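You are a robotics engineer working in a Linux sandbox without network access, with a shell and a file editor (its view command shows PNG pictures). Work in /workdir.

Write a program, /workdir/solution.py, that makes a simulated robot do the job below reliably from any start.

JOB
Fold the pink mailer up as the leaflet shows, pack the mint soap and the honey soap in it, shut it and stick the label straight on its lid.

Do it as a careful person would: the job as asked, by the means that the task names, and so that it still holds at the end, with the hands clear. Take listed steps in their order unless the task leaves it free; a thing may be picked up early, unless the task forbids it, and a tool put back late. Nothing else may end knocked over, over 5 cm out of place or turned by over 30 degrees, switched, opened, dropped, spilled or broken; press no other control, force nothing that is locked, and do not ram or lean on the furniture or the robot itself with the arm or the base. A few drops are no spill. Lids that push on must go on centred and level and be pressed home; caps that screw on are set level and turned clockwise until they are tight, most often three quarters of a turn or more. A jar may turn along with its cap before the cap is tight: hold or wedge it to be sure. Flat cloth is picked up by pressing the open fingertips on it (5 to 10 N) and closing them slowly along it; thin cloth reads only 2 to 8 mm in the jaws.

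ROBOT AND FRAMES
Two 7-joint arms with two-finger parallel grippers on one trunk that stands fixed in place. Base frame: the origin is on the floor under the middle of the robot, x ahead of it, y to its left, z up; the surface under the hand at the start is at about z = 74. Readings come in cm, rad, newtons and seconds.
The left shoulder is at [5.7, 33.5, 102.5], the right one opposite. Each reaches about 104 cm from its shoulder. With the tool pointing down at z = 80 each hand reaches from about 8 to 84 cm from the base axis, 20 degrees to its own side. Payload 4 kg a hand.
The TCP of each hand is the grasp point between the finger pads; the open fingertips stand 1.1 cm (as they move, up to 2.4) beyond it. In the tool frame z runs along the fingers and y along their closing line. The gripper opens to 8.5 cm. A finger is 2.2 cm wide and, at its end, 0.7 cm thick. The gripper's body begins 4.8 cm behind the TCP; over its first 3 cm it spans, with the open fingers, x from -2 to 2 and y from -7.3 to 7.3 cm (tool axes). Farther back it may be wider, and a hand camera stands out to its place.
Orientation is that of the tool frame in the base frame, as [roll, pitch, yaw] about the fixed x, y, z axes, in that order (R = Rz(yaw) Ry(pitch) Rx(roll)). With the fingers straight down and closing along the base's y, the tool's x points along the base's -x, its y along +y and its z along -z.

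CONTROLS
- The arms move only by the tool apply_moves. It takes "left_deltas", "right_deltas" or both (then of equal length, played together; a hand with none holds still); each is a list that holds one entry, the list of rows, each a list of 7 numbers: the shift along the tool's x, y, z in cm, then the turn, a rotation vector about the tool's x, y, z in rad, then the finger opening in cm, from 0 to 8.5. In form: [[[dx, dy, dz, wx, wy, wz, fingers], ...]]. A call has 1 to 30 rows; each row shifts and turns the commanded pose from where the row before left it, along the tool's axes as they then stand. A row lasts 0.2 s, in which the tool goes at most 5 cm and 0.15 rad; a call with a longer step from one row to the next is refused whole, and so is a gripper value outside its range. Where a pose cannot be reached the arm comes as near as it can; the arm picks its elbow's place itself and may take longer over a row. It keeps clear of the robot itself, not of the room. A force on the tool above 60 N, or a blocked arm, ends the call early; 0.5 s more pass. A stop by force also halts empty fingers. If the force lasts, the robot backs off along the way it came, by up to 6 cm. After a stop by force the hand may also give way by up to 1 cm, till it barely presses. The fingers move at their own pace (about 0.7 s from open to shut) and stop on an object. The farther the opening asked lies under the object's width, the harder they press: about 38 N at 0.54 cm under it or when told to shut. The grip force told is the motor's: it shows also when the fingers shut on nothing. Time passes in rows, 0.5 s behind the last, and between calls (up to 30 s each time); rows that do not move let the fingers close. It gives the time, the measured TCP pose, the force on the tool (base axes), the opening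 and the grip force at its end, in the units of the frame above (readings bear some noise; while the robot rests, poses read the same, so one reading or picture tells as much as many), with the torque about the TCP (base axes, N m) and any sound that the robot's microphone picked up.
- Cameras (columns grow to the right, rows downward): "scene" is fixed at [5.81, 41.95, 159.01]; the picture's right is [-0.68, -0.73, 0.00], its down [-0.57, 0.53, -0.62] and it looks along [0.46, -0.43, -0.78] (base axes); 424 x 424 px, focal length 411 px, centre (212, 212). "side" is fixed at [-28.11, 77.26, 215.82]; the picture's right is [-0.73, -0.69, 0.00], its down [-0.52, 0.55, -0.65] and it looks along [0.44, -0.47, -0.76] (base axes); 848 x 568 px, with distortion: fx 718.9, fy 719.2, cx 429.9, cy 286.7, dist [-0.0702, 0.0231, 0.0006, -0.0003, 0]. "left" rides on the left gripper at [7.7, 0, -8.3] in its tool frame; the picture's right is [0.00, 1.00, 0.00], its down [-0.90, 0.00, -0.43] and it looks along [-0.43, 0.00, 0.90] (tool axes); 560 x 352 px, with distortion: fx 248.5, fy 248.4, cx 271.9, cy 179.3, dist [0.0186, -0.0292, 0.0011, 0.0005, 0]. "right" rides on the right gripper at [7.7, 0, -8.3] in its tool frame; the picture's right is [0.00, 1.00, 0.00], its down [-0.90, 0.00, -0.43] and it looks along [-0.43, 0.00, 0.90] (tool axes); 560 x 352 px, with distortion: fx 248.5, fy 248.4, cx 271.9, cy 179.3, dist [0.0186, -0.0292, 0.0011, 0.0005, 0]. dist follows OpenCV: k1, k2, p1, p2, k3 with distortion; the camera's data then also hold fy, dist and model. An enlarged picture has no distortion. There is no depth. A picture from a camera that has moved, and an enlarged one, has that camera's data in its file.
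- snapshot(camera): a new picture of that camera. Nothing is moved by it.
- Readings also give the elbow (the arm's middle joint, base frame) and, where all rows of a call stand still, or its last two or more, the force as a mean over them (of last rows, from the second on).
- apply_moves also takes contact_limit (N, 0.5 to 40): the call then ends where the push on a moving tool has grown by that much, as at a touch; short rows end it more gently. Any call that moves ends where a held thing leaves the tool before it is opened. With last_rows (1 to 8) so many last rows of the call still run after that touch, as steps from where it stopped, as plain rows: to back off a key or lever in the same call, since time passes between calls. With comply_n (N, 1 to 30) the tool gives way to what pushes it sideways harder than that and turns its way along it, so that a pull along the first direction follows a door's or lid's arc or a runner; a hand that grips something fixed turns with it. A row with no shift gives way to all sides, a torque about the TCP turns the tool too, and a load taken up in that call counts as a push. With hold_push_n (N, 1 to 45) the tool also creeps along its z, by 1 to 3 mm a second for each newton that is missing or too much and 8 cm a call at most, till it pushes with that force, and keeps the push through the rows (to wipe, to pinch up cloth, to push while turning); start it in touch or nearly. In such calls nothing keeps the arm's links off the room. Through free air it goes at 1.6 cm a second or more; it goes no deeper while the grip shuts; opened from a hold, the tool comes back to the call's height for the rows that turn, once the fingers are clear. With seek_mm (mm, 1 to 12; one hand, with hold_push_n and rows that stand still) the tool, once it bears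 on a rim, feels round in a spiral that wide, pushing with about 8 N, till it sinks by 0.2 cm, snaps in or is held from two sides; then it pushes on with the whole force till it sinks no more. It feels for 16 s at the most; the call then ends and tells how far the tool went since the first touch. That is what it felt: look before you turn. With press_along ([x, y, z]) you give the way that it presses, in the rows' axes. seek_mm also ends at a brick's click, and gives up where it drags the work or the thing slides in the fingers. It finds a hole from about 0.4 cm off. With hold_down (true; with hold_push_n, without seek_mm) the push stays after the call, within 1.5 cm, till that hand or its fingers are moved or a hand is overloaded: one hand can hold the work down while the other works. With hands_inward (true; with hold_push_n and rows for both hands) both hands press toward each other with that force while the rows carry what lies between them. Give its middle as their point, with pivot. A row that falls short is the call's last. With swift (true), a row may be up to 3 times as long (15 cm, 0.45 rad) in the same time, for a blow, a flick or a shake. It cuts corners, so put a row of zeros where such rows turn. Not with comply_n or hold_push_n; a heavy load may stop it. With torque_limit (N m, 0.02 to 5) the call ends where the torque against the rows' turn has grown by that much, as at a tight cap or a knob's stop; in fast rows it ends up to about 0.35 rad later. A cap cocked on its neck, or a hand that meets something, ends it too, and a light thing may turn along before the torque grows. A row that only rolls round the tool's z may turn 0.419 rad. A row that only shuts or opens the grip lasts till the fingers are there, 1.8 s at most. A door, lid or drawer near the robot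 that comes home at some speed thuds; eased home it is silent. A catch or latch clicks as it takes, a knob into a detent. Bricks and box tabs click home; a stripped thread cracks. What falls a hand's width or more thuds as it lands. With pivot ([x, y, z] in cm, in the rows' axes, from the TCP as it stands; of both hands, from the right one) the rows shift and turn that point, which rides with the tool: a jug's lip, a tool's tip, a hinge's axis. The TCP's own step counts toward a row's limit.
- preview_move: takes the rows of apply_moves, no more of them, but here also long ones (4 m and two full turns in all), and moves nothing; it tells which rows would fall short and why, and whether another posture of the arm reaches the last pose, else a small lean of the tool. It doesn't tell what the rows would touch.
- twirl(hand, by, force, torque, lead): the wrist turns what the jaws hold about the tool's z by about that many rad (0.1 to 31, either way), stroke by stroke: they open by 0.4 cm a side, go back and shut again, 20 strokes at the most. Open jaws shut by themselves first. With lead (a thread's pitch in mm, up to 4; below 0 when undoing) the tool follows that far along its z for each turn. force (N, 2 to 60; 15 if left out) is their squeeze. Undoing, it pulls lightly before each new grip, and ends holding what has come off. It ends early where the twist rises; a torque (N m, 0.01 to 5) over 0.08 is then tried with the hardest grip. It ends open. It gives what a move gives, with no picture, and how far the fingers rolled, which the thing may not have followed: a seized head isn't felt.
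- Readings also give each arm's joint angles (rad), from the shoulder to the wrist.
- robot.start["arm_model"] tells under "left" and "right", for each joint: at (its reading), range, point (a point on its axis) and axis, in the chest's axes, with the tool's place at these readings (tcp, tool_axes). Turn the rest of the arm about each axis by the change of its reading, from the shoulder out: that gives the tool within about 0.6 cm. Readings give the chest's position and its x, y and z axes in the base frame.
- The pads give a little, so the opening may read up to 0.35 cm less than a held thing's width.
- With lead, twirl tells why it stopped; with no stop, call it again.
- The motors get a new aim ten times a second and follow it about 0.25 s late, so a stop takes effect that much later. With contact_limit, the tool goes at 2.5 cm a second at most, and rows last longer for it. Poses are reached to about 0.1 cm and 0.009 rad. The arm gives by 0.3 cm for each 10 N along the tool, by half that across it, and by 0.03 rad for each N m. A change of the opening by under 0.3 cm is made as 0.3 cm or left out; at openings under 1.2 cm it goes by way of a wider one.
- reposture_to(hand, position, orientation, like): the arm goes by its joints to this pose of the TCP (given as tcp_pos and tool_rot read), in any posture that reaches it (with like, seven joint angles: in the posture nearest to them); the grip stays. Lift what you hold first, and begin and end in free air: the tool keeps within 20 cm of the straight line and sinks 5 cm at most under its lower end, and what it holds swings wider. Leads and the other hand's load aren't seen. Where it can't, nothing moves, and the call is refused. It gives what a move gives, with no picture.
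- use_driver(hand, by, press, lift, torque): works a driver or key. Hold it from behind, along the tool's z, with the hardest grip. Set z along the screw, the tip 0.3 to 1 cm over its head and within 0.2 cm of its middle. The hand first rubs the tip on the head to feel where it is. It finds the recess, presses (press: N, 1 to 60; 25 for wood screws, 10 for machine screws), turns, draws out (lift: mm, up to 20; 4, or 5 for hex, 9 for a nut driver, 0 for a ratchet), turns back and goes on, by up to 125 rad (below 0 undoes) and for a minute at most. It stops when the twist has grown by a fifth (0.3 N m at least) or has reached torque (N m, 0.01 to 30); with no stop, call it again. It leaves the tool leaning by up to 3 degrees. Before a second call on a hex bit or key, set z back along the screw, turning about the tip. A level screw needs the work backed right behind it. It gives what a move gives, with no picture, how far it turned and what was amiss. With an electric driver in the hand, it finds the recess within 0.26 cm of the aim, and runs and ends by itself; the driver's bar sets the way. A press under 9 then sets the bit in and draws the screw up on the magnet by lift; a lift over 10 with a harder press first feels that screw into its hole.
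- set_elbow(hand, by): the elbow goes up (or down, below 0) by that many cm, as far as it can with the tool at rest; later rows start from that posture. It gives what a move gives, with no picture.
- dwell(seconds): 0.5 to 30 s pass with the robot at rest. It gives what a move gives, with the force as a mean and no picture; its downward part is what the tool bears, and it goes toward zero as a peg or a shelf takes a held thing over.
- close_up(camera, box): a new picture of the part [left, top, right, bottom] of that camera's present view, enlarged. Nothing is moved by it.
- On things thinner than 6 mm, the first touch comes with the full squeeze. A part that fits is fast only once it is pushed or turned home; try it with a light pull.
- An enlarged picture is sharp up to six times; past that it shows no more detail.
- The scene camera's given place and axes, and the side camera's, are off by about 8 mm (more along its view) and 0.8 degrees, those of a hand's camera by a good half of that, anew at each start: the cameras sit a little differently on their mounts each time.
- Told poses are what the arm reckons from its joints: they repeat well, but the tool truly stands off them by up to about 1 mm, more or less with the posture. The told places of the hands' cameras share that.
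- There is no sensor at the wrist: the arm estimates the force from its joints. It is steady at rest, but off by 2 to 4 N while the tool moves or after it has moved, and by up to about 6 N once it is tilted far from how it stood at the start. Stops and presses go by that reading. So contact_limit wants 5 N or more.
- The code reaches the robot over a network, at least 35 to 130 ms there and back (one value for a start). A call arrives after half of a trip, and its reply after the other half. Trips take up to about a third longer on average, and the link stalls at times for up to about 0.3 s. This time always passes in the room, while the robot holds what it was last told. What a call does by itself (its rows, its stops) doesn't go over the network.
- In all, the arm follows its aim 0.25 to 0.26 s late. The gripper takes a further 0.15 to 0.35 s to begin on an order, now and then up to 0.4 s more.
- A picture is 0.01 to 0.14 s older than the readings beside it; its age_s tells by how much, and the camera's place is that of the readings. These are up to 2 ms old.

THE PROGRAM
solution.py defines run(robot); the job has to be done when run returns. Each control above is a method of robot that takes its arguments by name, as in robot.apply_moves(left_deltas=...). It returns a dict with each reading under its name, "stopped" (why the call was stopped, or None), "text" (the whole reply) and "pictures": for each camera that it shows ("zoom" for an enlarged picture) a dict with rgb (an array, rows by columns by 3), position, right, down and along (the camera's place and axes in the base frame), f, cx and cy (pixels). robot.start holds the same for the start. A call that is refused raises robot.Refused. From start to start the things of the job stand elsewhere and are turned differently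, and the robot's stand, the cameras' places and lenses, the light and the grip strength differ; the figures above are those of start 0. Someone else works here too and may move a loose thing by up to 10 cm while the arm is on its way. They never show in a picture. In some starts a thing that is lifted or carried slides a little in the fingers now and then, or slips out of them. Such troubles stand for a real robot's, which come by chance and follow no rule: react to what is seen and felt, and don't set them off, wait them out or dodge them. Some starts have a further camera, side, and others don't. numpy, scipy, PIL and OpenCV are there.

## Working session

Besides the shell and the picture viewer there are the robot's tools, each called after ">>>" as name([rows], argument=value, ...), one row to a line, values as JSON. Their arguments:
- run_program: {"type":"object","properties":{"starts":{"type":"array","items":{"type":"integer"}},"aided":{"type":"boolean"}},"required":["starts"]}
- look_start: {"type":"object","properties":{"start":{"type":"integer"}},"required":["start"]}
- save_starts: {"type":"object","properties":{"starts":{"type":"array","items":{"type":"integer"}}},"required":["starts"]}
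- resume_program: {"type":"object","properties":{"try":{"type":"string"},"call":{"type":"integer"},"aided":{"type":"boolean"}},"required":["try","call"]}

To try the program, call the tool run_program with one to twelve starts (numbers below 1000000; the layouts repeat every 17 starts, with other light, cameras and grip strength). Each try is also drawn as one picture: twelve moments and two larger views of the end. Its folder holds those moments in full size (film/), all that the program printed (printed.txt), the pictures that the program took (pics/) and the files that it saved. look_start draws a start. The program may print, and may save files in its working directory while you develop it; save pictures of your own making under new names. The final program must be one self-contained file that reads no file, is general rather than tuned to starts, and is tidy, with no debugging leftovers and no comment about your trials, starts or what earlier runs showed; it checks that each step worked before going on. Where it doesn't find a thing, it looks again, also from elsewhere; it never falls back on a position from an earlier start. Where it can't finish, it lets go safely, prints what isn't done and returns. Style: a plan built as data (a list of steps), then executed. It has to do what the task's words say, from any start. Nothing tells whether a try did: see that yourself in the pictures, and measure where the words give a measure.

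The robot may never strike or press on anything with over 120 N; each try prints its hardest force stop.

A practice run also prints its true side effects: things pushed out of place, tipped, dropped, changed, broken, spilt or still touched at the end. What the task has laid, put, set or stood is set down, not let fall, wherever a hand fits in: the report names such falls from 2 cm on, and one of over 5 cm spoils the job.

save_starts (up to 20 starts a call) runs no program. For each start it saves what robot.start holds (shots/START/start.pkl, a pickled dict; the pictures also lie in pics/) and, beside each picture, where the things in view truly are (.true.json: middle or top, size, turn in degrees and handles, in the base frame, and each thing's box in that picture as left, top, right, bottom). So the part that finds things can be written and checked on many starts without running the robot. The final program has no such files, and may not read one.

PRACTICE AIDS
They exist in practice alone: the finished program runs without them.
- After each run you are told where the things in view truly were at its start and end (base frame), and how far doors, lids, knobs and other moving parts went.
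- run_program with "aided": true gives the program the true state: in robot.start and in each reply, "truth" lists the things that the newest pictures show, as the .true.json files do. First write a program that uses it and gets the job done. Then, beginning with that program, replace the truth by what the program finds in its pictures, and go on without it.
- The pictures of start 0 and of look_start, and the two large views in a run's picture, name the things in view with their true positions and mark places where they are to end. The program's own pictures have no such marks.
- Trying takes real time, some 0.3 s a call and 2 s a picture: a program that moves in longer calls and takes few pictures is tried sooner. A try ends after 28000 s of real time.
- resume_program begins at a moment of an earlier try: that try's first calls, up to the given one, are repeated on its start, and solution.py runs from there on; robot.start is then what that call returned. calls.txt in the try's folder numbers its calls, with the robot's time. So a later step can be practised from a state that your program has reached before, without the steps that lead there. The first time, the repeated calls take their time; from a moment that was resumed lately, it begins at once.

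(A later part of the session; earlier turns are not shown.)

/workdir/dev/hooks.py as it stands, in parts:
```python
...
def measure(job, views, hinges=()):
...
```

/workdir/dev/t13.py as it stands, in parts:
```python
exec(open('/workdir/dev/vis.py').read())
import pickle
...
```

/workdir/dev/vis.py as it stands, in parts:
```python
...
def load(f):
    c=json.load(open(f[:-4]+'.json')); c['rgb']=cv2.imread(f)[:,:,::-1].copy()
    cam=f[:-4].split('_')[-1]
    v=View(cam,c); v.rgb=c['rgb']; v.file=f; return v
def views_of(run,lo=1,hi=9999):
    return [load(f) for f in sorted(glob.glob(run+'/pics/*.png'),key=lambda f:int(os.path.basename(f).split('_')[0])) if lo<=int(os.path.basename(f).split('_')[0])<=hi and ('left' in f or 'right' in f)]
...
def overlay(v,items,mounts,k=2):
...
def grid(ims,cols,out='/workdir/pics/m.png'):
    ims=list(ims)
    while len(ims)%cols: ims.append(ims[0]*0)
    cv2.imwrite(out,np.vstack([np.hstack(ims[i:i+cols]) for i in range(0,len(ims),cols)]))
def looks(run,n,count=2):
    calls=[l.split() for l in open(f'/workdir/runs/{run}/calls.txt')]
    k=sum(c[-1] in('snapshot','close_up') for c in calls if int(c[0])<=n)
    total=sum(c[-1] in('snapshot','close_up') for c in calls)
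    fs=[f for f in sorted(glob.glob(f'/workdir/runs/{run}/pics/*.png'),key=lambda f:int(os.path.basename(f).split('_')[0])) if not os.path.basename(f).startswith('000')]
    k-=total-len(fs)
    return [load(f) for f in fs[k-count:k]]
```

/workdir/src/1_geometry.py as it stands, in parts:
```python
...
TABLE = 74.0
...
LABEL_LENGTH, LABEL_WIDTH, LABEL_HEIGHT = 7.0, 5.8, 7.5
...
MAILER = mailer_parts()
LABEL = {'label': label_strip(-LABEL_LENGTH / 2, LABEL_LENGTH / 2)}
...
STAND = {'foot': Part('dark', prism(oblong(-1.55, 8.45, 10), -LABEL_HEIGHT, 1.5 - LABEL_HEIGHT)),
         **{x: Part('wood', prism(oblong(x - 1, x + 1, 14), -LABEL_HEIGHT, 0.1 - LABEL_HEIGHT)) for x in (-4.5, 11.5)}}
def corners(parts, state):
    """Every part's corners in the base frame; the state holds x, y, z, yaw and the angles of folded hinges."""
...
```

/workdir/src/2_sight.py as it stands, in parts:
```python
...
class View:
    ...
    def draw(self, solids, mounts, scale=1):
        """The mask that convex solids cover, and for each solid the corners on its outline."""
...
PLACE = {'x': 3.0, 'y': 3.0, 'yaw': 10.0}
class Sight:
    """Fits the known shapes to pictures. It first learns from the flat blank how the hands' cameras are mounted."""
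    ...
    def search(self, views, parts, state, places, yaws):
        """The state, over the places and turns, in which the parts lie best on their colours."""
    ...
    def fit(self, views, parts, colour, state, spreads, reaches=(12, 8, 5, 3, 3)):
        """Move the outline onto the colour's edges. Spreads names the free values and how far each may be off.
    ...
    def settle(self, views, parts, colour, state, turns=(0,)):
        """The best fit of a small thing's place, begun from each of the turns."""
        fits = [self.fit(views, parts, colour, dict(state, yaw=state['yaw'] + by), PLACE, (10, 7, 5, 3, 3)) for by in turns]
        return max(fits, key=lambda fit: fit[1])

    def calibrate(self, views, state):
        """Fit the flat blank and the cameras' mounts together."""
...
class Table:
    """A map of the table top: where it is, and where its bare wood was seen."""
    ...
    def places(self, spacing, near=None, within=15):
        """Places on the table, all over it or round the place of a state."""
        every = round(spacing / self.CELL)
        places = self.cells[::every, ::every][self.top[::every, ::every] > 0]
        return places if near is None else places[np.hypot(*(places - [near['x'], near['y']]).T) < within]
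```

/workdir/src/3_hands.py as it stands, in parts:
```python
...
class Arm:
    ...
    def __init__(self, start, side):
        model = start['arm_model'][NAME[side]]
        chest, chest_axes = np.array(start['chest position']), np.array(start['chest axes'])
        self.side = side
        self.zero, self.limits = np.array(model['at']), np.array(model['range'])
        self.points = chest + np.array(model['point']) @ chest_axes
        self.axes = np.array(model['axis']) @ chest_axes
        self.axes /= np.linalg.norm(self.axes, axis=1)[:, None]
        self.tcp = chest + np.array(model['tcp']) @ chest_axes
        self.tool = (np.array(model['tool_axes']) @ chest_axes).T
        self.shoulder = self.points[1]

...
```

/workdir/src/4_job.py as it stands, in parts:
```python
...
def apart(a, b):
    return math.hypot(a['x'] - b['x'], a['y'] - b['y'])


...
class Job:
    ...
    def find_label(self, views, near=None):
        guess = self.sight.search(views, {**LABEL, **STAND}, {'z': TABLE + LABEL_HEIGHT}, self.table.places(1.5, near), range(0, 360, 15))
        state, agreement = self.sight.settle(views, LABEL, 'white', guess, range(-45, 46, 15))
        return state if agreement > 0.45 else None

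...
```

>>> run_program(starts=[59,60,61])

```text
start 59: the program ran to its end; ended at 259 s after 133 calls; force stops 0; side effects: none; picture: runs/057_start59/film.png
truly, at the start (base frame, cm): pink mailer middle [40.3, 3.2, 74.1], turned -92.0 degrees; mint soap middle [58.3, 30.7, 75.0], turned -158.0 degrees; pink mailer inside top [40.7, 3.2, 74.2], turned -92.0 degrees; honey soap middle [47.1, 41.4, 75.0], turned -120.0 degrees; label middle [51.1, -24.6, 81.5], turned -98.0 degrees; label stand middle [54.6, -25.1, 77.7], turned -98.0 degrees; pink mailer right lid wing middle [55.4, -7.6, 74.1], turned to 0.0 degrees (shut 90.0, open 0.0); pink mailer right back ear middle [47.5, -8.0, 74.1], turned to 0.0 degrees (shut 90.0, open 0.0); pink mailer right inner wall middle [39.8, -14.7, 74.1], turned to -0.0 degrees (shut 90.0, open 0.0); pink mailer right wall top middle [39.8, -11.7, 74.1], turned to -0.0 degrees (shut 90.0, open 0.0); pink mailer right outer wall middle [39.9, -8.7, 74.1], turned to -0.0 degrees (shut 90.0, open 0.0); pink mailer left inner wall middle [40.8, 21.1, 74.1], turned to -0.0 degrees (shut 90.0, open 0.0); pink mailer left wall top middle [40.8, 18.1, 74.1], turned to -0.0 degrees (shut 90.0, open 0.0); pink mailer lid middle [55.6, 2.7, 74.1], turned to -0.0 degrees (shut 90.0, open 0.0); pink mailer back wall middle [48.0, 3.0, 74.1], turned to -0.0 degrees (shut 90.0, open 0.0); pink mailer left back ear middle [48.2, 13.9, 74.1], turned to 0.0 degrees (shut 90.0, open 0.0)
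truly, at the end (base frame, cm): pink mailer middle [42.3, 10.7, 74.1], turned -91.0 degrees; mint soap middle [58.8, 36.4, 75.0], turned -149.0 degrees; pink mailer inside top [42.7, 10.7, 74.2], turned -91.0 degrees; honey soap middle [47.1, 41.4, 75.0], turned -120.0 degrees; label middle [51.1, -24.6, 81.5], turned -98.0 degrees; pink mailer right lid wing middle [47.0, 0.3, 84.6], turned to 0.1 degrees (shut 90.0, open 0.0); pink mailer tuck flap middle [47.0, 10.6, 91.8], turned to 0.5 degrees (shut 90.0, open 0.0); pink mailer left lid wing middle [47.4, 20.9, 84.6], turned to 0.1 degrees (shut 90.0, open 0.0); pink mailer lid middle [47.2, 10.6, 84.5], turned to 1.5 degrees (shut 90.0, open 0.0); pink mailer right front ear middle [36.9, -0.1, 76.7], turned to -0.9 degrees (shut 90.0, open 0.0); pink mailer right back ear middle [47.4, -0.3, 76.7], turned to -9.1 degrees (shut 90.0, open 0.0); pink mailer left inner wall middle [42.7, 28.6, 74.1], turned to 0.0 degrees (shut 90.0, open 0.0); pink mailer left back ear middle [47.8, 21.5, 76.7], turned to -9.1 degrees (shut 90.0, open 0.0); pink mailer right wall top middle [42.1, -4.2, 74.1], turned to 0.0 degrees (shut 90.0, open 0.0); pink mailer right inner wall middle [42.0, -7.2, 74.1], turned to -0.0 degrees (shut 90.0, open 0.0); pink mailer right outer wall middle [42.1, -1.2, 74.1], turned to 0.0 degrees (shut 90.0, open 0.0)
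truly, parts that move: pink mailer right lid wing turns from 90 (shut) to 0 (open) degrees: 0 at the start, 0 to 0.1 on the way, 0.1 at the end; pink mailer right back ear turns from 90 (shut) to 0 (open) degrees: 0 at the start, -23.5 to 0.3 on the way, -9.1 at the end; pink mailer right inner wall turns from 90 (shut) to 0 (open) degrees: -0 at the start, -0 to -0 on the way, -0 at the end; pink mailer right wall top turns from 90 (shut) to 0 (open) degrees: -0 at the start, -0 to -0 on the way, 0 at the end; pink mailer right outer wall turns from 90 (shut) to 0 (open) degrees: -0 at the start, -0 to 0.5 on the way, 0 at the end; pink mailer left inner wall turns from 90 (shut) to 0 (open) degrees: -0 at the start, -0 to -0 on the way, 0 at the end; pink mailer left wall top turns from 90 (shut) to 0 (open) degrees: -0 at the start, -0 to 0.7 on the way, 0.7 at the end; pink mailer lid turns from 90 (shut) to 0 (open) degrees: -0 at the start, -0.3 to 9.1 on the way, 1.5 at the end
draw the box to its place: the mailer has moved
draw the box to its place: the mailer has moved
draw the box to its place: the mailer has moved
draw the box to its place: the mailer has moved
Not done: draw the box to its place; fold the left ears in; fold the right ears in; roll the left wall over; roll the right wall over; pack the mint soap; pack the honey soap; fold the right wing in; bend the tuck flap; fold the left wing in; shut the lid; take the label; lay the label straight on the lid; press the label on

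start 60: the program ran to its end; ended at 879 s after 453 calls; force stops 0; side effects: so label is still touched; picture: runs/057_start60/film.png
truly, at the start (base frame, cm): pink mailer middle [43.5, -0.4, 74.1], turned -150.0 degrees; mint soap middle [48.1, 23.7, 75.0], turned -151.0 degrees; pink mailer inside top [43.7, -0.7, 74.2], turned -150.0 degrees; honey soap middle [37.5, 18.0, 75.0], turned 16.0 degrees; label middle [40.9, -40.8, 81.5], turned -72.0 degrees; pink mailer left front ear middle [49.3, 11.6, 74.1], turned to -0.0 degrees (shut 90.0, open 0.0); pink mailer right lid wing middle [42.1, -18.8, 74.1], turned to 0.0 degrees (shut 90.0, open 0.0); pink mailer right back ear middle [37.7, -12.3, 74.1], turned to 0.0 degrees (shut 90.0, open 0.0); pink mailer lid middle [51.1, -13.7, 74.1], turned to -0.0 degrees (shut 90.0, open 0.0); pink mailer back wall middle [47.3, -7.1, 74.1], turned to -0.0 degrees (shut 90.0, open 0.0); pink mailer tuck flap middle [54.7, -20.0, 74.1], turned to -0.0 degrees (shut 90.0, open 0.0); pink mailer left inner wall middle [59.1, 8.5, 74.1], turned to -0.0 degrees (shut 90.0, open 0.0); pink mailer left wall top middle [56.5, 7.0, 74.1], turned to -0.0 degrees (shut 90.0, open 0.0); pink mailer left outer wall middle [53.9, 5.5, 74.1], turned to -0.0 degrees (shut 90.0, open 0.0); pink mailer front wall middle [39.7, 6.3, 74.1], turned to 0.0 degrees (shut 90.0, open 0.0); pink mailer right outer wall middle [33.2, -6.2, 74.1], turned to -0.0 degrees (shut 90.0, open 0.0)
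truly, at the end (base frame, cm): pink mailer middle [48.9, -3.2, 74.1], turned -90.0 degrees; mint soap middle [49.3, 1.5, 75.2], turned 177.0 degrees; pink mailer inside top [49.3, -3.2, 74.2], turned -90.0 degrees; honey soap middle [49.0, -5.2, 75.2], turned -179.0 degrees; label middle [46.6, 2.2, 95.7], turned -73.0 degrees; pink mailer left wall top middle [48.8, 5.7, 79.7], turned to 88.3 degrees (shut 90.0, open 0.0); pink mailer lid middle [48.9, -3.2, 79.5], turned to 91.3 degrees (shut 90.0, open 0.0); pink mailer left lid wing middle [48.8, 5.1, 77.4], turned to 89.0 degrees (shut 90.0, open 0.0); pink mailer left front ear middle [46.0, 5.6, 76.8], turned to 89.4 degrees (shut 90.0, open 0.0); pink mailer left inner wall middle [48.8, 5.4, 77.0], turned to 91.0 degrees (shut 90.0, open 0.0); pink mailer left outer wall middle [48.8, 5.9, 76.9], turned to 89.5 degrees (shut 90.0, open 0.0); pink mailer front wall middle [44.0, -3.2, 76.9], turned to 89.3 degrees (shut 90.0, open 0.0); pink mailer tuck flap middle [44.2, -3.2, 76.8], turned to 88.2 degrees (shut 90.0, open 0.0); pink mailer left back ear middle [51.6, 5.7, 76.7], turned to 89.4 degrees (shut 90.0, open 0.0); pink mailer back wall middle [53.7, -3.2, 76.9], turned to 91.2 degrees (shut 90.0, open 0.0); pink mailer right wall top middle [49.0, -12.1, 79.7], turned to 88.4 degrees (shut 90.0, open 0.0)
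truly, parts that move: pink mailer left front ear turns from 90 (shut) to 0 (open) degrees: -0 at the start, -5.6 to 161.1 on the way, 89.4 at the end; pink mailer right lid wing turns from 90 (shut) to 0 (open) degrees: 0 at the start, 0 to 168.1 on the way, 89 at the end; pink mailer right back ear turns from 90 (shut) to 0 (open) degrees: 0 at the start, -24.1 to 157 on the way, 89.4 at the end; pink mailer lid turns from 90 (shut) to 0 (open) degrees: -0 at the start, -2.8 to 91.3 on the way, 91.3 at the end; pink mailer back wall turns from 90 (shut) to 0 (open) degrees: -0 at the start, -0 to 150.6 on the way, 91.2 at the end; pink mailer tuck flap turns from 90 (shut) to 0 (open) degrees: -0 at the start, -0 to 112.9 on the way, 88.2 at the end; pink mailer left inner wall turns from 90 (shut) to 0 (open) degrees: -0 at the start, -0 to 106.9 on the way, 91 at the end; pink mailer left wall top turns from 90 (shut) to 0 (open) degrees: -0 at the start, -0 to 103.3 on the way, 88.3 at the end
Not done: take the label; lay the label straight on the lid; press the label on

start 61: the program ran to its end; ended at 901 s after 460 calls; force stops 0; side effects: none; picture: runs/057_start61/film.png
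truly, at the start (base frame, cm): pink mailer middle [45.1, -16.0, 74.1], turned -133.0 degrees; mint soap middle [41.3, 14.2, 75.0], turned -117.0 degrees; pink mailer inside top [45.4, -16.3, 74.2], turned -133.0 degrees; honey soap middle [67.8, 13.5, 75.0], turned -68.0 degrees; label middle [51.1, -43.4, 81.5], turned -118.0 degrees; label stand middle [54.2, -45.1, 77.7], turned -118.0 degrees; pink mailer right lid wing middle [49.2, -34.1, 74.1], turned to 0.0 degrees (shut 90.0, open 0.0); pink mailer right back ear middle [43.1, -29.2, 74.1], turned to 0.0 degrees (shut 90.0, open 0.0); pink mailer lid middle [56.3, -26.5, 74.1], turned to -0.0 degrees (shut 90.0, open 0.0); pink mailer tuck flap middle [61.5, -31.5, 74.1], turned to -0.0 degrees (shut 90.0, open 0.0); pink mailer back wall middle [50.7, -21.3, 74.1], turned to -0.0 degrees (shut 90.0, open 0.0); pink mailer right outer wall middle [37.0, -24.7, 74.1], turned to -0.0 degrees (shut 90.0, open 0.0); pink mailer right wall top middle [34.9, -26.9, 74.1], turned to -0.0 degrees (shut 90.0, open 0.0); pink mailer right inner wall middle [32.8, -29.0, 74.1], turned to -0.0 degrees (shut 90.0, open 0.0); pink mailer left front ear middle [47.2, -2.9, 74.1], turned to -0.0 degrees (shut 90.0, open 0.0); pink mailer left lid wing middle [63.4, -19.1, 74.1], turned to 0.0 degrees (shut 90.0, open 0.0)
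truly, at the end (base frame, cm): pink mailer middle [48.4, -3.3, 74.1], turned -94.0 degrees; mint soap middle [49.1, 1.3, 75.2], turned 173.0 degrees; pink mailer inside top [48.8, -3.3, 74.2], turned -94.0 degrees; honey soap middle [48.4, -5.3, 75.2], turned -4.0 degrees; label middle [48.0, -5.5, 79.6], turned -95.0 degrees; pink mailer left wall top middle [49.0, 5.6, 79.7], turned to 88.2 degrees (shut 90.0, open 0.0); pink mailer right wall top middle [47.8, -12.2, 79.7], turned to 88.4 degrees (shut 90.0, open 0.0); pink mailer left outer wall middle [49.0, 5.8, 76.9], turned to 89.5 degrees (shut 90.0, open 0.0); pink mailer left lid wing middle [49.0, 5.0, 77.4], turned to 89.0 degrees (shut 90.0, open 0.0); pink mailer right outer wall middle [47.8, -12.4, 76.9], turned to 89.5 degrees (shut 90.0, open 0.0); pink mailer right lid wing middle [47.9, -11.6, 77.4], turned to 89.0 degrees (shut 90.0, open 0.0); pink mailer right back ear middle [50.5, -12.3, 76.7], turned to 89.4 degrees (shut 90.0, open 0.0); pink mailer left inner wall middle [49.0, 5.3, 77.0], turned to 91.0 degrees (shut 90.0, open 0.0); pink mailer left back ear middle [51.7, 5.4, 76.7], turned to 89.4 degrees (shut 90.0, open 0.0); pink mailer right inner wall middle [47.8, -11.9, 77.0], turned to 90.9 degrees (shut 90.0, open 0.0); pink mailer left front ear middle [46.2, 5.7, 76.7], turned to 89.4 degrees (shut 90.0, open 0.0)
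truly, parts that move: pink mailer right lid wing turns from 90 (shut) to 0 (open) degrees: 0 at the start, 0 to 165.6 on the way, 89 at the end; pink mailer right back ear turns from 90 (shut) to 0 (open) degrees: 0 at the start, -26.7 to 157.2 on the way, 89.4 at the end; pink mailer lid turns from 90 (shut) to 0 (open) degrees: -0 at the start, -2.6 to 91.5 on the way, 91.5 at the end; pink mailer tuck flap turns from 90 (shut) to 0 (open) degrees: -0 at the start, -0 to 112.8 on the way, 88 at the end; pink mailer back wall turns from 90 (shut) to 0 (open) degrees: -0 at the start, -0 to 151.5 on the way, 91 at the end; pink mailer right outer wall turns from 90 (shut) to 0 (open) degrees: -0 at the start, -0 to 90.4 on the way, 89.5 at the end; pink mailer right wall top turns from 90 (shut) to 0 (open) degrees: -0 at the start, -0 to 102.9 on the way, 88.4 at the end; pink mailer right inner wall turns from 90 (shut) to 0 (open) degrees: -0 at the start, -0 to 106.1 on the way, 90.9 at the end
The mailer is folded, packed, shut and labelled.
```

```bash
cd /workdir; tail -42 runs/057_start59/calls.txt | tr '\n' ';' | cut -c1-1500; echo; tail -60 runs/057_start60/calls.txt | tr '\n' ';' | cut -c1-2000; ls runs/057_start59/pics/*.png | xargs -n1 basename | tr '\n' ' '; ls runs/057_start60/pics/*.png | tail -16| xargs -n1 basename | tr '\n' ' '
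```

```text
92 184.5 s apply_moves;93 189.7 s apply_moves;94 192.5 s apply_moves;95 203.1 s dwell;96 207.3 s apply_moves;97 208.8 s apply_moves;98 211.1 s apply_moves;99 214.7 s reposture_to;100 216.9 s apply_moves;101 221.8 s reposture_to;102 221.8 s snapshot;103 221.9 s snapshot;104 225.2 s apply_moves;105 229.4 s reposture_to;106 231.9 s apply_moves;107 232.0 s snapshot;108 232.1 s snapshot;109 232.9 s apply_moves;110 233.9 s apply_moves;111 236.7 s apply_moves;112 238.4 s reposture_to;113 240.9 s apply_moves;114 241.0 s snapshot;115 241.1 s snapshot;116 241.9 s apply_moves;117 242.8 s apply_moves;118 244.9 s apply_moves;119 245.8 s reposture_to;120 248.4 s apply_moves;121 248.4 s snapshot;122 248.5 s snapshot;123 249.3 s apply_moves;124 250.3 s apply_moves;125 252.3 s apply_moves;126 253.3 s reposture_to;127 255.7 s apply_moves;128 255.7 s snapshot;129 255.8 s snapshot;130 256.6 s apply_moves;131 257.6 s apply_moves;132 258.4 s apply_moves;133 259.3 s apply_moves;

394 755.0 s apply_moves;395 756.9 s apply_moves;396 757.9 s apply_moves;397 759.3 s apply_moves;398 761.9 s apply_moves;399 767.4 s reposture_to;400 767.5 s snapshot;401 767.5 s snapshot;402 770.3 s reposture_to;403 770.4 s snapshot;404 773.2 s apply_moves;405 781.8 s reposture_to;406 783.9 s apply_moves;407 784.0 s snapshot;408 785.9 s apply_moves;409 787.0 s apply_moves;410 788.9 s apply_moves;411 791.4 s apply_moves;412 792.6 s apply_moves;413 797.6 s reposture_to;414 797.7 s snapshot;415 797.9 s snapshot;416 800.7 s reposture_to;417 803.9 s apply_moves;418 810.0 s reposture_to;419 811.4 s apply_moves;420 811.5 s snapshot;421 813.4 s apply_moves;422 814.4 s apply_moves;423 816.0 s apply_moves;424 817.8 s apply_moves;425 819.0 s apply_moves;426 825.0 s reposture_to;427 825.1 s snapshot;428 825.3 s snapshot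;429 829.6 s apply_moves;430 835.6 s reposture_to;431 837.0 s apply_moves;432 837.1 s snapshot;433 839.0 s apply_moves;434 840.2 s apply_moves;435 842.0 s apply_moves;436 843.8 s apply_moves;437 845.1 s apply_moves;438 850.9 s reposture_to;439 851.0 s snapshot;440 851.2 s snapshot;441 855.4 s apply_moves;442 861.4 s reposture_to;443 862.9 s apply_moves;444 863.1 s snapshot;445 864.9 s apply_moves;446 866.3 s apply_moves;447 867.9 s apply_moves;448 869.7 s apply_moves;449 870.9 s apply_moves;450 876.7 s reposture_to;451 876.8 s snapshot;452 877.7 s apply_moves;453 878.7 s apply_moves;
000_left.png 000_right.png 000_scene.png 000_side.png 005_left.png 006_right.png 009_left.png 010_right.png 012_left.png 013_right.png 016_left.png 019_left.png 033_left.png 037_left.png 038_right.png 046_left.png 047_right.png 058_left.png 059_right.png 067_left.png 068_right.png 094_left.png 095_right.png 103_left.png 104_right.png 126_left.png 127_right.png 132_left.png 133_right.png 139_left.png 140_right.png 147_left.png 148_right.png 155_left.png 156_right.png 439_left.png 440_right.png 450_left.png 451_right.png 453_right.png 457_right.png 464_right.png 465_right.png 471_right.png 478_right.png 479_right.png 483_right.png 491_right.png 492_right.png 496_right.png 503_right.png 
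```

```bash
cd /workdir; cat >> dev/vis.py <<'E'
def replay_survey(run):
    V=views_of(f'/workdir/runs/{run}')[:6]; S=Sight()
    g=S.search(V,MAILER,{'z':TABLE},Table(V,{}).places(2.5),range(0,360,10)); box,ag=S.calibrate(V,g)
    T=Table(V,S.mounts); J=object.__new__(Job); J.sight=S; J.table=T; J.box=box
    return J,V,ag
def pic(run,n): return load(glob.glob(f'/workdir/runs/{run}/pics/{n:03d}_*.png')[0])
E
cat > dev/t14.py <<'E'
exec(open('/workdir/dev/vis.py').read())
run='057_start59'
J,V,ag=replay_survey(run); print(J.box,ag,{k:round(v,2) for k,v in J.sight.mounts.items()})
J.box.update(x=42.3,y=10.7,yaw=-1,floor=0.,front=83.,back=90.)
vs=[pic(run,126),pic(run,127)]
J.measure(vs,('back',)); print({k:round(v,2) for k,v in J.box.items()})
J.box.pop('floor')
ims=[overlay(v,[(MAILER,'pink',J.box)],J.sight.mounts,1) for v in vs]
for a in (132,139):
    vs=[pic(run,a),pic(run,a+1)]
    for sub in (vs,vs[:1],vs[1:]):
        st,ag=J.sight.fit(sub,MAILER,'pink',J.box,PLACE); print(a,ag,st['x'],st['y'],st['yaw'])
    ims+=[overlay(v,[(MAILER,'pink',J.box)],J.sight.mounts,1) for v in vs]
run='057_start60'
J,V,ag=replay_survey(run); L=J.find_label(V); print(L)
for n in (464,465):
    v=pic(run,n); l=J.find_label([v],L); print(n,l)
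    ims.append(overlay(v,[(LABEL,'white',l)] if l else [],J.sight.mounts,1))
grid(ims,2)
E
python3 dev/t14.py
```

```text
{'z': 74.0, 'x': np.float64(40.245215214290404), 'y': np.float64(3.142483425480131), 'yaw': np.float64(-1.678116611999805)} 0.9680473372781065 {('left', 0): np.float64(0.33), ('left', 1): np.float64(-0.09), ('left', 2): np.float64(0.12), ('left', 3): np.float64(-0.16), ('left', 4): np.float64(0.32), ('left', 5): np.float64(-0.41), ('left', 'pink'): np.float64(0.51), ('right', 0): np.float64(-0.11), ('right', 1): np.float64(0.2), ('right', 2): np.float64(-0.73), ('right', 3): np.float64(0.06), ('right', 4): np.float64(0.05), ('right', 5): np.float64(0.07), ('right', 'pink'): np.float64(0.25)}
{'z': 74.0, 'x': np.float64(42.35), 'y': np.float64(10.68), 'yaw': np.float64(-0.96), 'floor': np.float64(-0.04), 'front': np.float64(82.5), 'back': np.float64(90.78)}
132 0.7885304659498208 42.373540303975965 10.911018137467375 -0.9672349113533834
132 0.8888888888888888 42.35894688142233 10.654519838020146 -0.8600980104253696
132 0.8188976377952756 42.416131581409815 11.109324501576278 -1.1910516614931956
139 0.8158844765342961 42.379550240356565 10.884762893284972 -0.9577580209781028
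139 0.8947368421052632 42.360464110337084 10.65691619927026 -0.8655047633307897
139 0.8225806451612904 42.426890099785346 11.109000898326927 -1.1985516155281681
{'z': 81.5, 'x': np.float64(40.88352303745081), 'y': np.float64(-40.73742686956732), 'yaw': np.float64(18.0841845682559)}
464 {'z': 81.5, 'x': np.float64(42.937856885138835), 'y': np.float64(-42.08538634424086), 'yaw': np.float64(106.96493339573115)}
465 {'z': 81.5, 'x': np.float64(42.93905108226156), 'y': np.float64(-42.08871044318426), 'yaw': np.float64(107.0393486490907)}
```

View /workdir/pics/m.png

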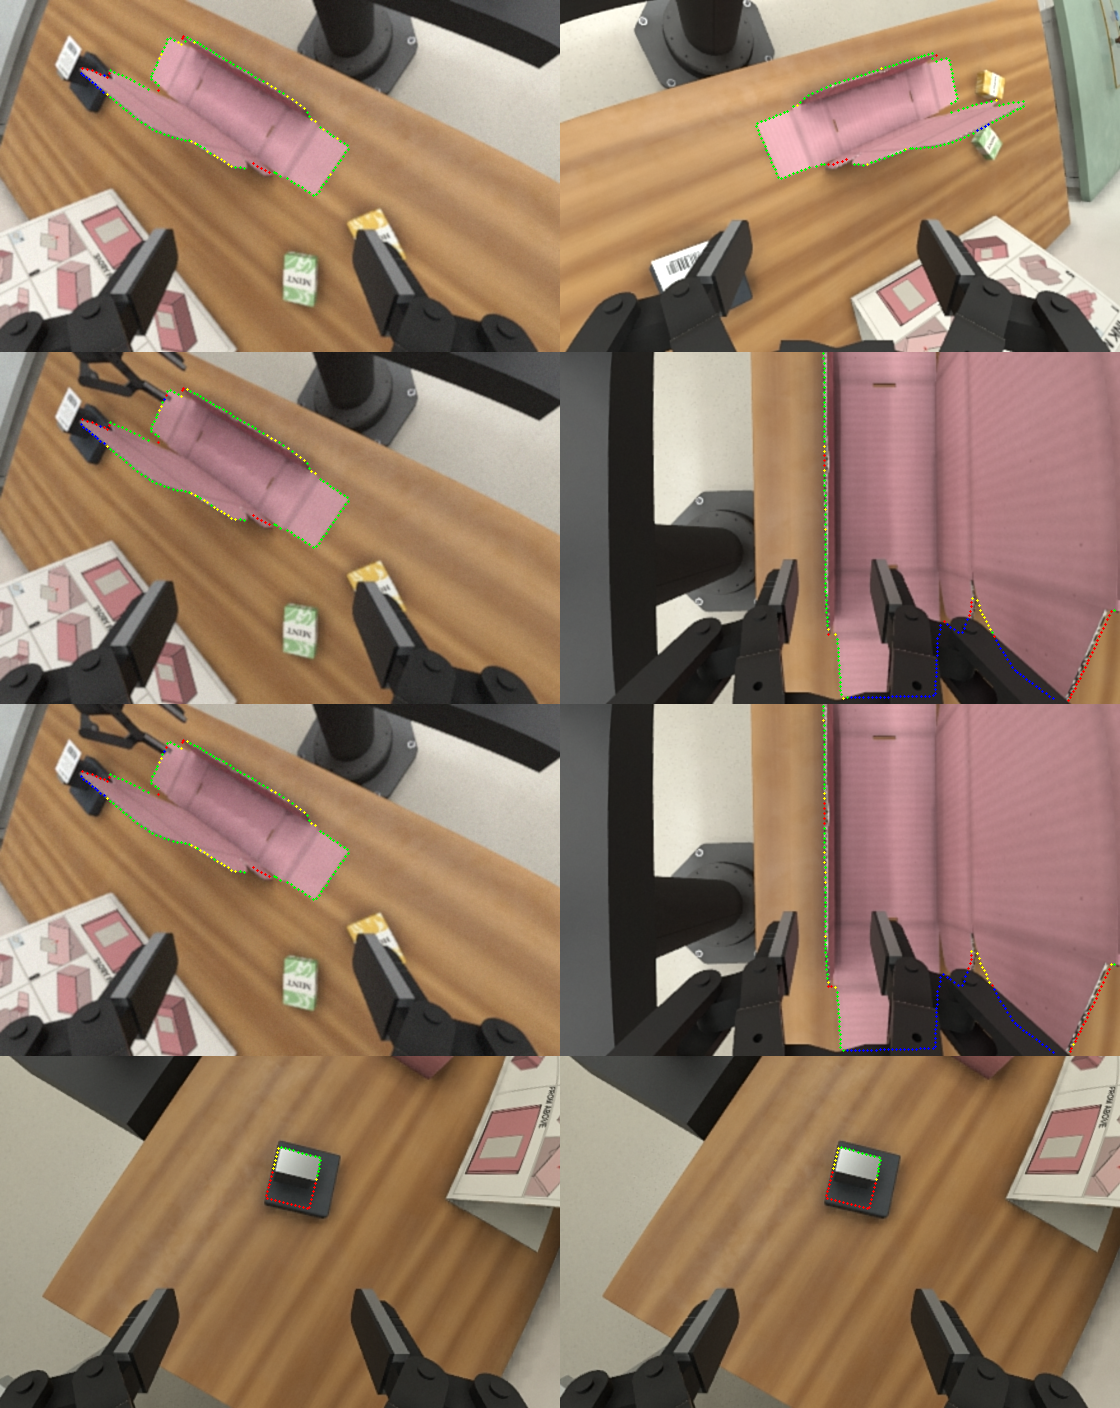

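```bash
cd /workdir
grep -h glance@ runs/05[12]*/log.txt | awk '{print $5}' | sort -n | tail -12 | tr '\n' ' '; echo; grep -h glance@ runs/05[12]*/log.txt | awk '{print $3}' | sort -n | head -12 | tr '\n' ' '; echo; grep -h glance@ runs/05[12]*/log.txt | awk '{print ($6<0?-$6:$6)}' | sort -n | tail -8 | tr '\n' ' '; echo
cat > dev/t15.py <<'E'
exec(open('/workdir/dev/vis.py').read())
def find(J,views,near=None):
    guess = J.sight.search(views, {**LABEL, **STAND}, {'z': TABLE + LABEL_HEIGHT}, J.table.places(1.5, near), range(0, 360, 15))
    return J.sight.settle(views, LABEL, 'white', guess, range(-45, 46, 15))
for run in sorted(os.path.basename(d) for p in ('051','052','057') for d in glob.glob(f'/workdir/runs/{p}_*')):
    J,V,ag=replay_survey(run); L,a=find(J,V); out=f'{run} survey {a:.2f} |'
    fs=sorted(glob.glob(f'/workdir/runs/{run}/pics/*.png'),key=lambda f:int(os.path.basename(f).split('_')[0]))
    # single views whose axis looks at the label
    for f in fs[-45:]:
        if os.path.basename(f).startswith('000'): continue
        c=json.load(open(f[:-4]+'.json')); d=np.array([L['x'],L['y'],81.5])-c['position']; 
        if d@c['along']/np.linalg.norm(d)<0.93 or np.linalg.norm(d)<22: continue
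        v=load(f); l,a=find(J,[v],L); l2,a2=J.sight.settle([v],LABEL,'white',L)
        m=v.draw(corners(LABEL,L),J.sight.mounts)[0]>0
        out+=f' {os.path.basename(f)[:5]} {a:.2f}/{apart(l,L):.1f} {a2:.2f}/{apart(l2,L):.1f} w{v.maps["white"][0][m].mean():.2f};'
    print(out)
E
python3 dev/t15.py
```

```text
0.24 0.24 0.25 0.25 0.26 0.26 0.27 0.29 0.29 0.30 0.31 0.31 
0.62 0.67 0.67 0.67 0.67 0.69 0.71 0.72 0.72 0.73 0.74 0.76 
0.5 0.5 0.5 0.5 0.5 0.6 0.6 0.6 
051_start0 survey 0.65 | 480_r 0.90/0.1 0.88/0.0 w0.97; 484_r 0.88/0.0 0.88/0.0 w0.98; 490_r 0.31/3.0 0.32/1.7 w0.20;
051_start1 survey 0.78 | 428_r 0.88/0.1 0.88/0.1 w0.98; 433_r 0.88/0.1 0.88/0.1 w0.98; 439_r 0.31/1.6 0.29/1.6 w0.22;
051_start11 survey 0.66 | 449_r 0.88/0.2 0.88/0.2 w0.97;
051_start3 survey 0.86 |
052_start12 survey 0.70 | 516_r 1.00/0.0 1.00/0.1 w0.87; 520_r 1.00/0.1 1.00/0.1 w0.88; 526_r 0.32/1.6 0.32/1.6 w0.29;
052_start37 survey 0.84 |
052_start38 survey 0.80 | 484_r 0.87/0.1 0.87/0.2 w0.97; 489_r 0.87/0.1 0.87/0.1 w0.99; 495_r 0.32/1.5 0.32/1.5 w0.34;
052_start39 survey 0.90 | 447_r 0.89/0.1 0.87/0.1 w0.97; 452_r 0.89/0.1 0.87/0.1 w0.97; 460_r 0.31/1.7 0.31/1.5 w0.24;
052_start40 survey 0.81 | 447_r 0.88/0.1 0.88/0.1 w0.97; 451_r 0.88/0.1 0.88/0.1 w0.98; 457_r 0.32/1.6 0.29/1.7 w0.19;
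052_start41 survey 0.87 | 418_r 0.87/0.1 0.87/0.1 w0.98; 422_r 0.87/0.1 0.87/0.1 w0.98; 428_r 0.33/1.6 0.33/1.6 w0.34;
057_start59 survey 0.90 | 006_r 0.87/0.0 0.87/0.0 w0.98; 010_r 0.89/0.0 0.89/0.0 w0.99; 013_r 0.91/0.0 0.88/0.0 w0.99;
057_start60 survey 0.87 | 453_r 0.87/0.1 0.87/0.1 w0.99; 457_r 0.87/0.1 0.87/0.1 w0.99; 464_r 0.33/1.6 0.11/0.9 w0.35; 465_r 0.33/1.6 0.13/0.9 w0.35; 471_r 0.45/8.0 0.32/1.5 w0.34; 478_r 0.38/2.4 0.32/1.5 w0.34; 479_r 0.38/2.4 0.32/1.5 w0.34; 483_r 0.13/5.6 0.32/1.5 w0.34; 491_r 0.38/2.4 0.32/1.5 w0.34; 492_r 0.38/2.4 0.32/1.5 w0.34; 496_r 0.13/5.2 0.32/1.5 w0.34; 503_r 0.38/2.4 0.32/1.5 w0.34;
057_start61 survey 0.90 | 450_r 0.89/0.1 0.87/0.1 w0.96; 455_r 0.89/0.1 0.87/0.1 w0.98; 462_r 0.33/1.6 0.33/1.6 w0.27;
```

```bash
cd /workdir; cat > dev/t14.py <<'E'
exec(open('/workdir/dev/vis.py').read())
run='057_start59'
J,V,ag=replay_survey(run)
show=lambda: print({k:round(float(v),2) for k,v in J.box.items()})
two=lambda n:[pic(run,n),pic(run,n+1)]
J.measure(two(37)); show()
J.box.update(x=42,y=10.9,yaw=0); J.measure(two(58)); show()
J.box.update(floor=12.0, front=83.0, back=12.0); J.measure(two(94),('floor','front')); show()
J.box.update(floor=0.,back=90.); J.measure(two(126),('back',)); show()
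J.box.pop('floor')
for a in (132,139,147,155):
    vs=two(a)
    for sub in (vs,vs[:1],vs[1:]):
        st,ag=J.sight.fit(sub,MAILER,'pink',J.box,PLACE); print(a,'%.2f %.2f %.2f %.2f'%(ag,st['x'],st['y'],st['yaw']),end=' | ')
    print()
E
python3 dev/t14.py
```

```text
{'z': 74.0, 'x': 40.27, 'y': 3.16, 'yaw': -1.68}
{'z': 74.0, 'x': 42.49, 'y': 10.66, 'yaw': -0.87}
{'z': 74.0, 'x': 42.49, 'y': 10.57, 'yaw': -0.91, 'floor': 13.19, 'front': 101.91, 'back': 13.2}
{'z': 74.0, 'x': 42.33, 'y': 10.68, 'yaw': -0.98, 'floor': 0.24, 'front': 98.87, 'back': 91.0}
132 0.34 42.27 10.83 -0.87 | 132 0.57 42.38 10.66 -0.94 | 132 0.52 41.82 10.42 0.70 | 
139 0.31 42.25 10.79 -0.78 | 139 0.57 42.39 10.67 -0.94 | 139 0.53 41.82 10.39 0.64 | 
147 0.31 42.23 10.81 -0.78 | 147 0.57 42.38 10.67 -0.94 | 147 0.53 41.82 10.44 0.63 | 
155 0.32 42.23 10.82 -0.81 | 155 0.57 42.37 10.66 -0.94 | 155 0.53 41.81 10.45 0.67 | 
```

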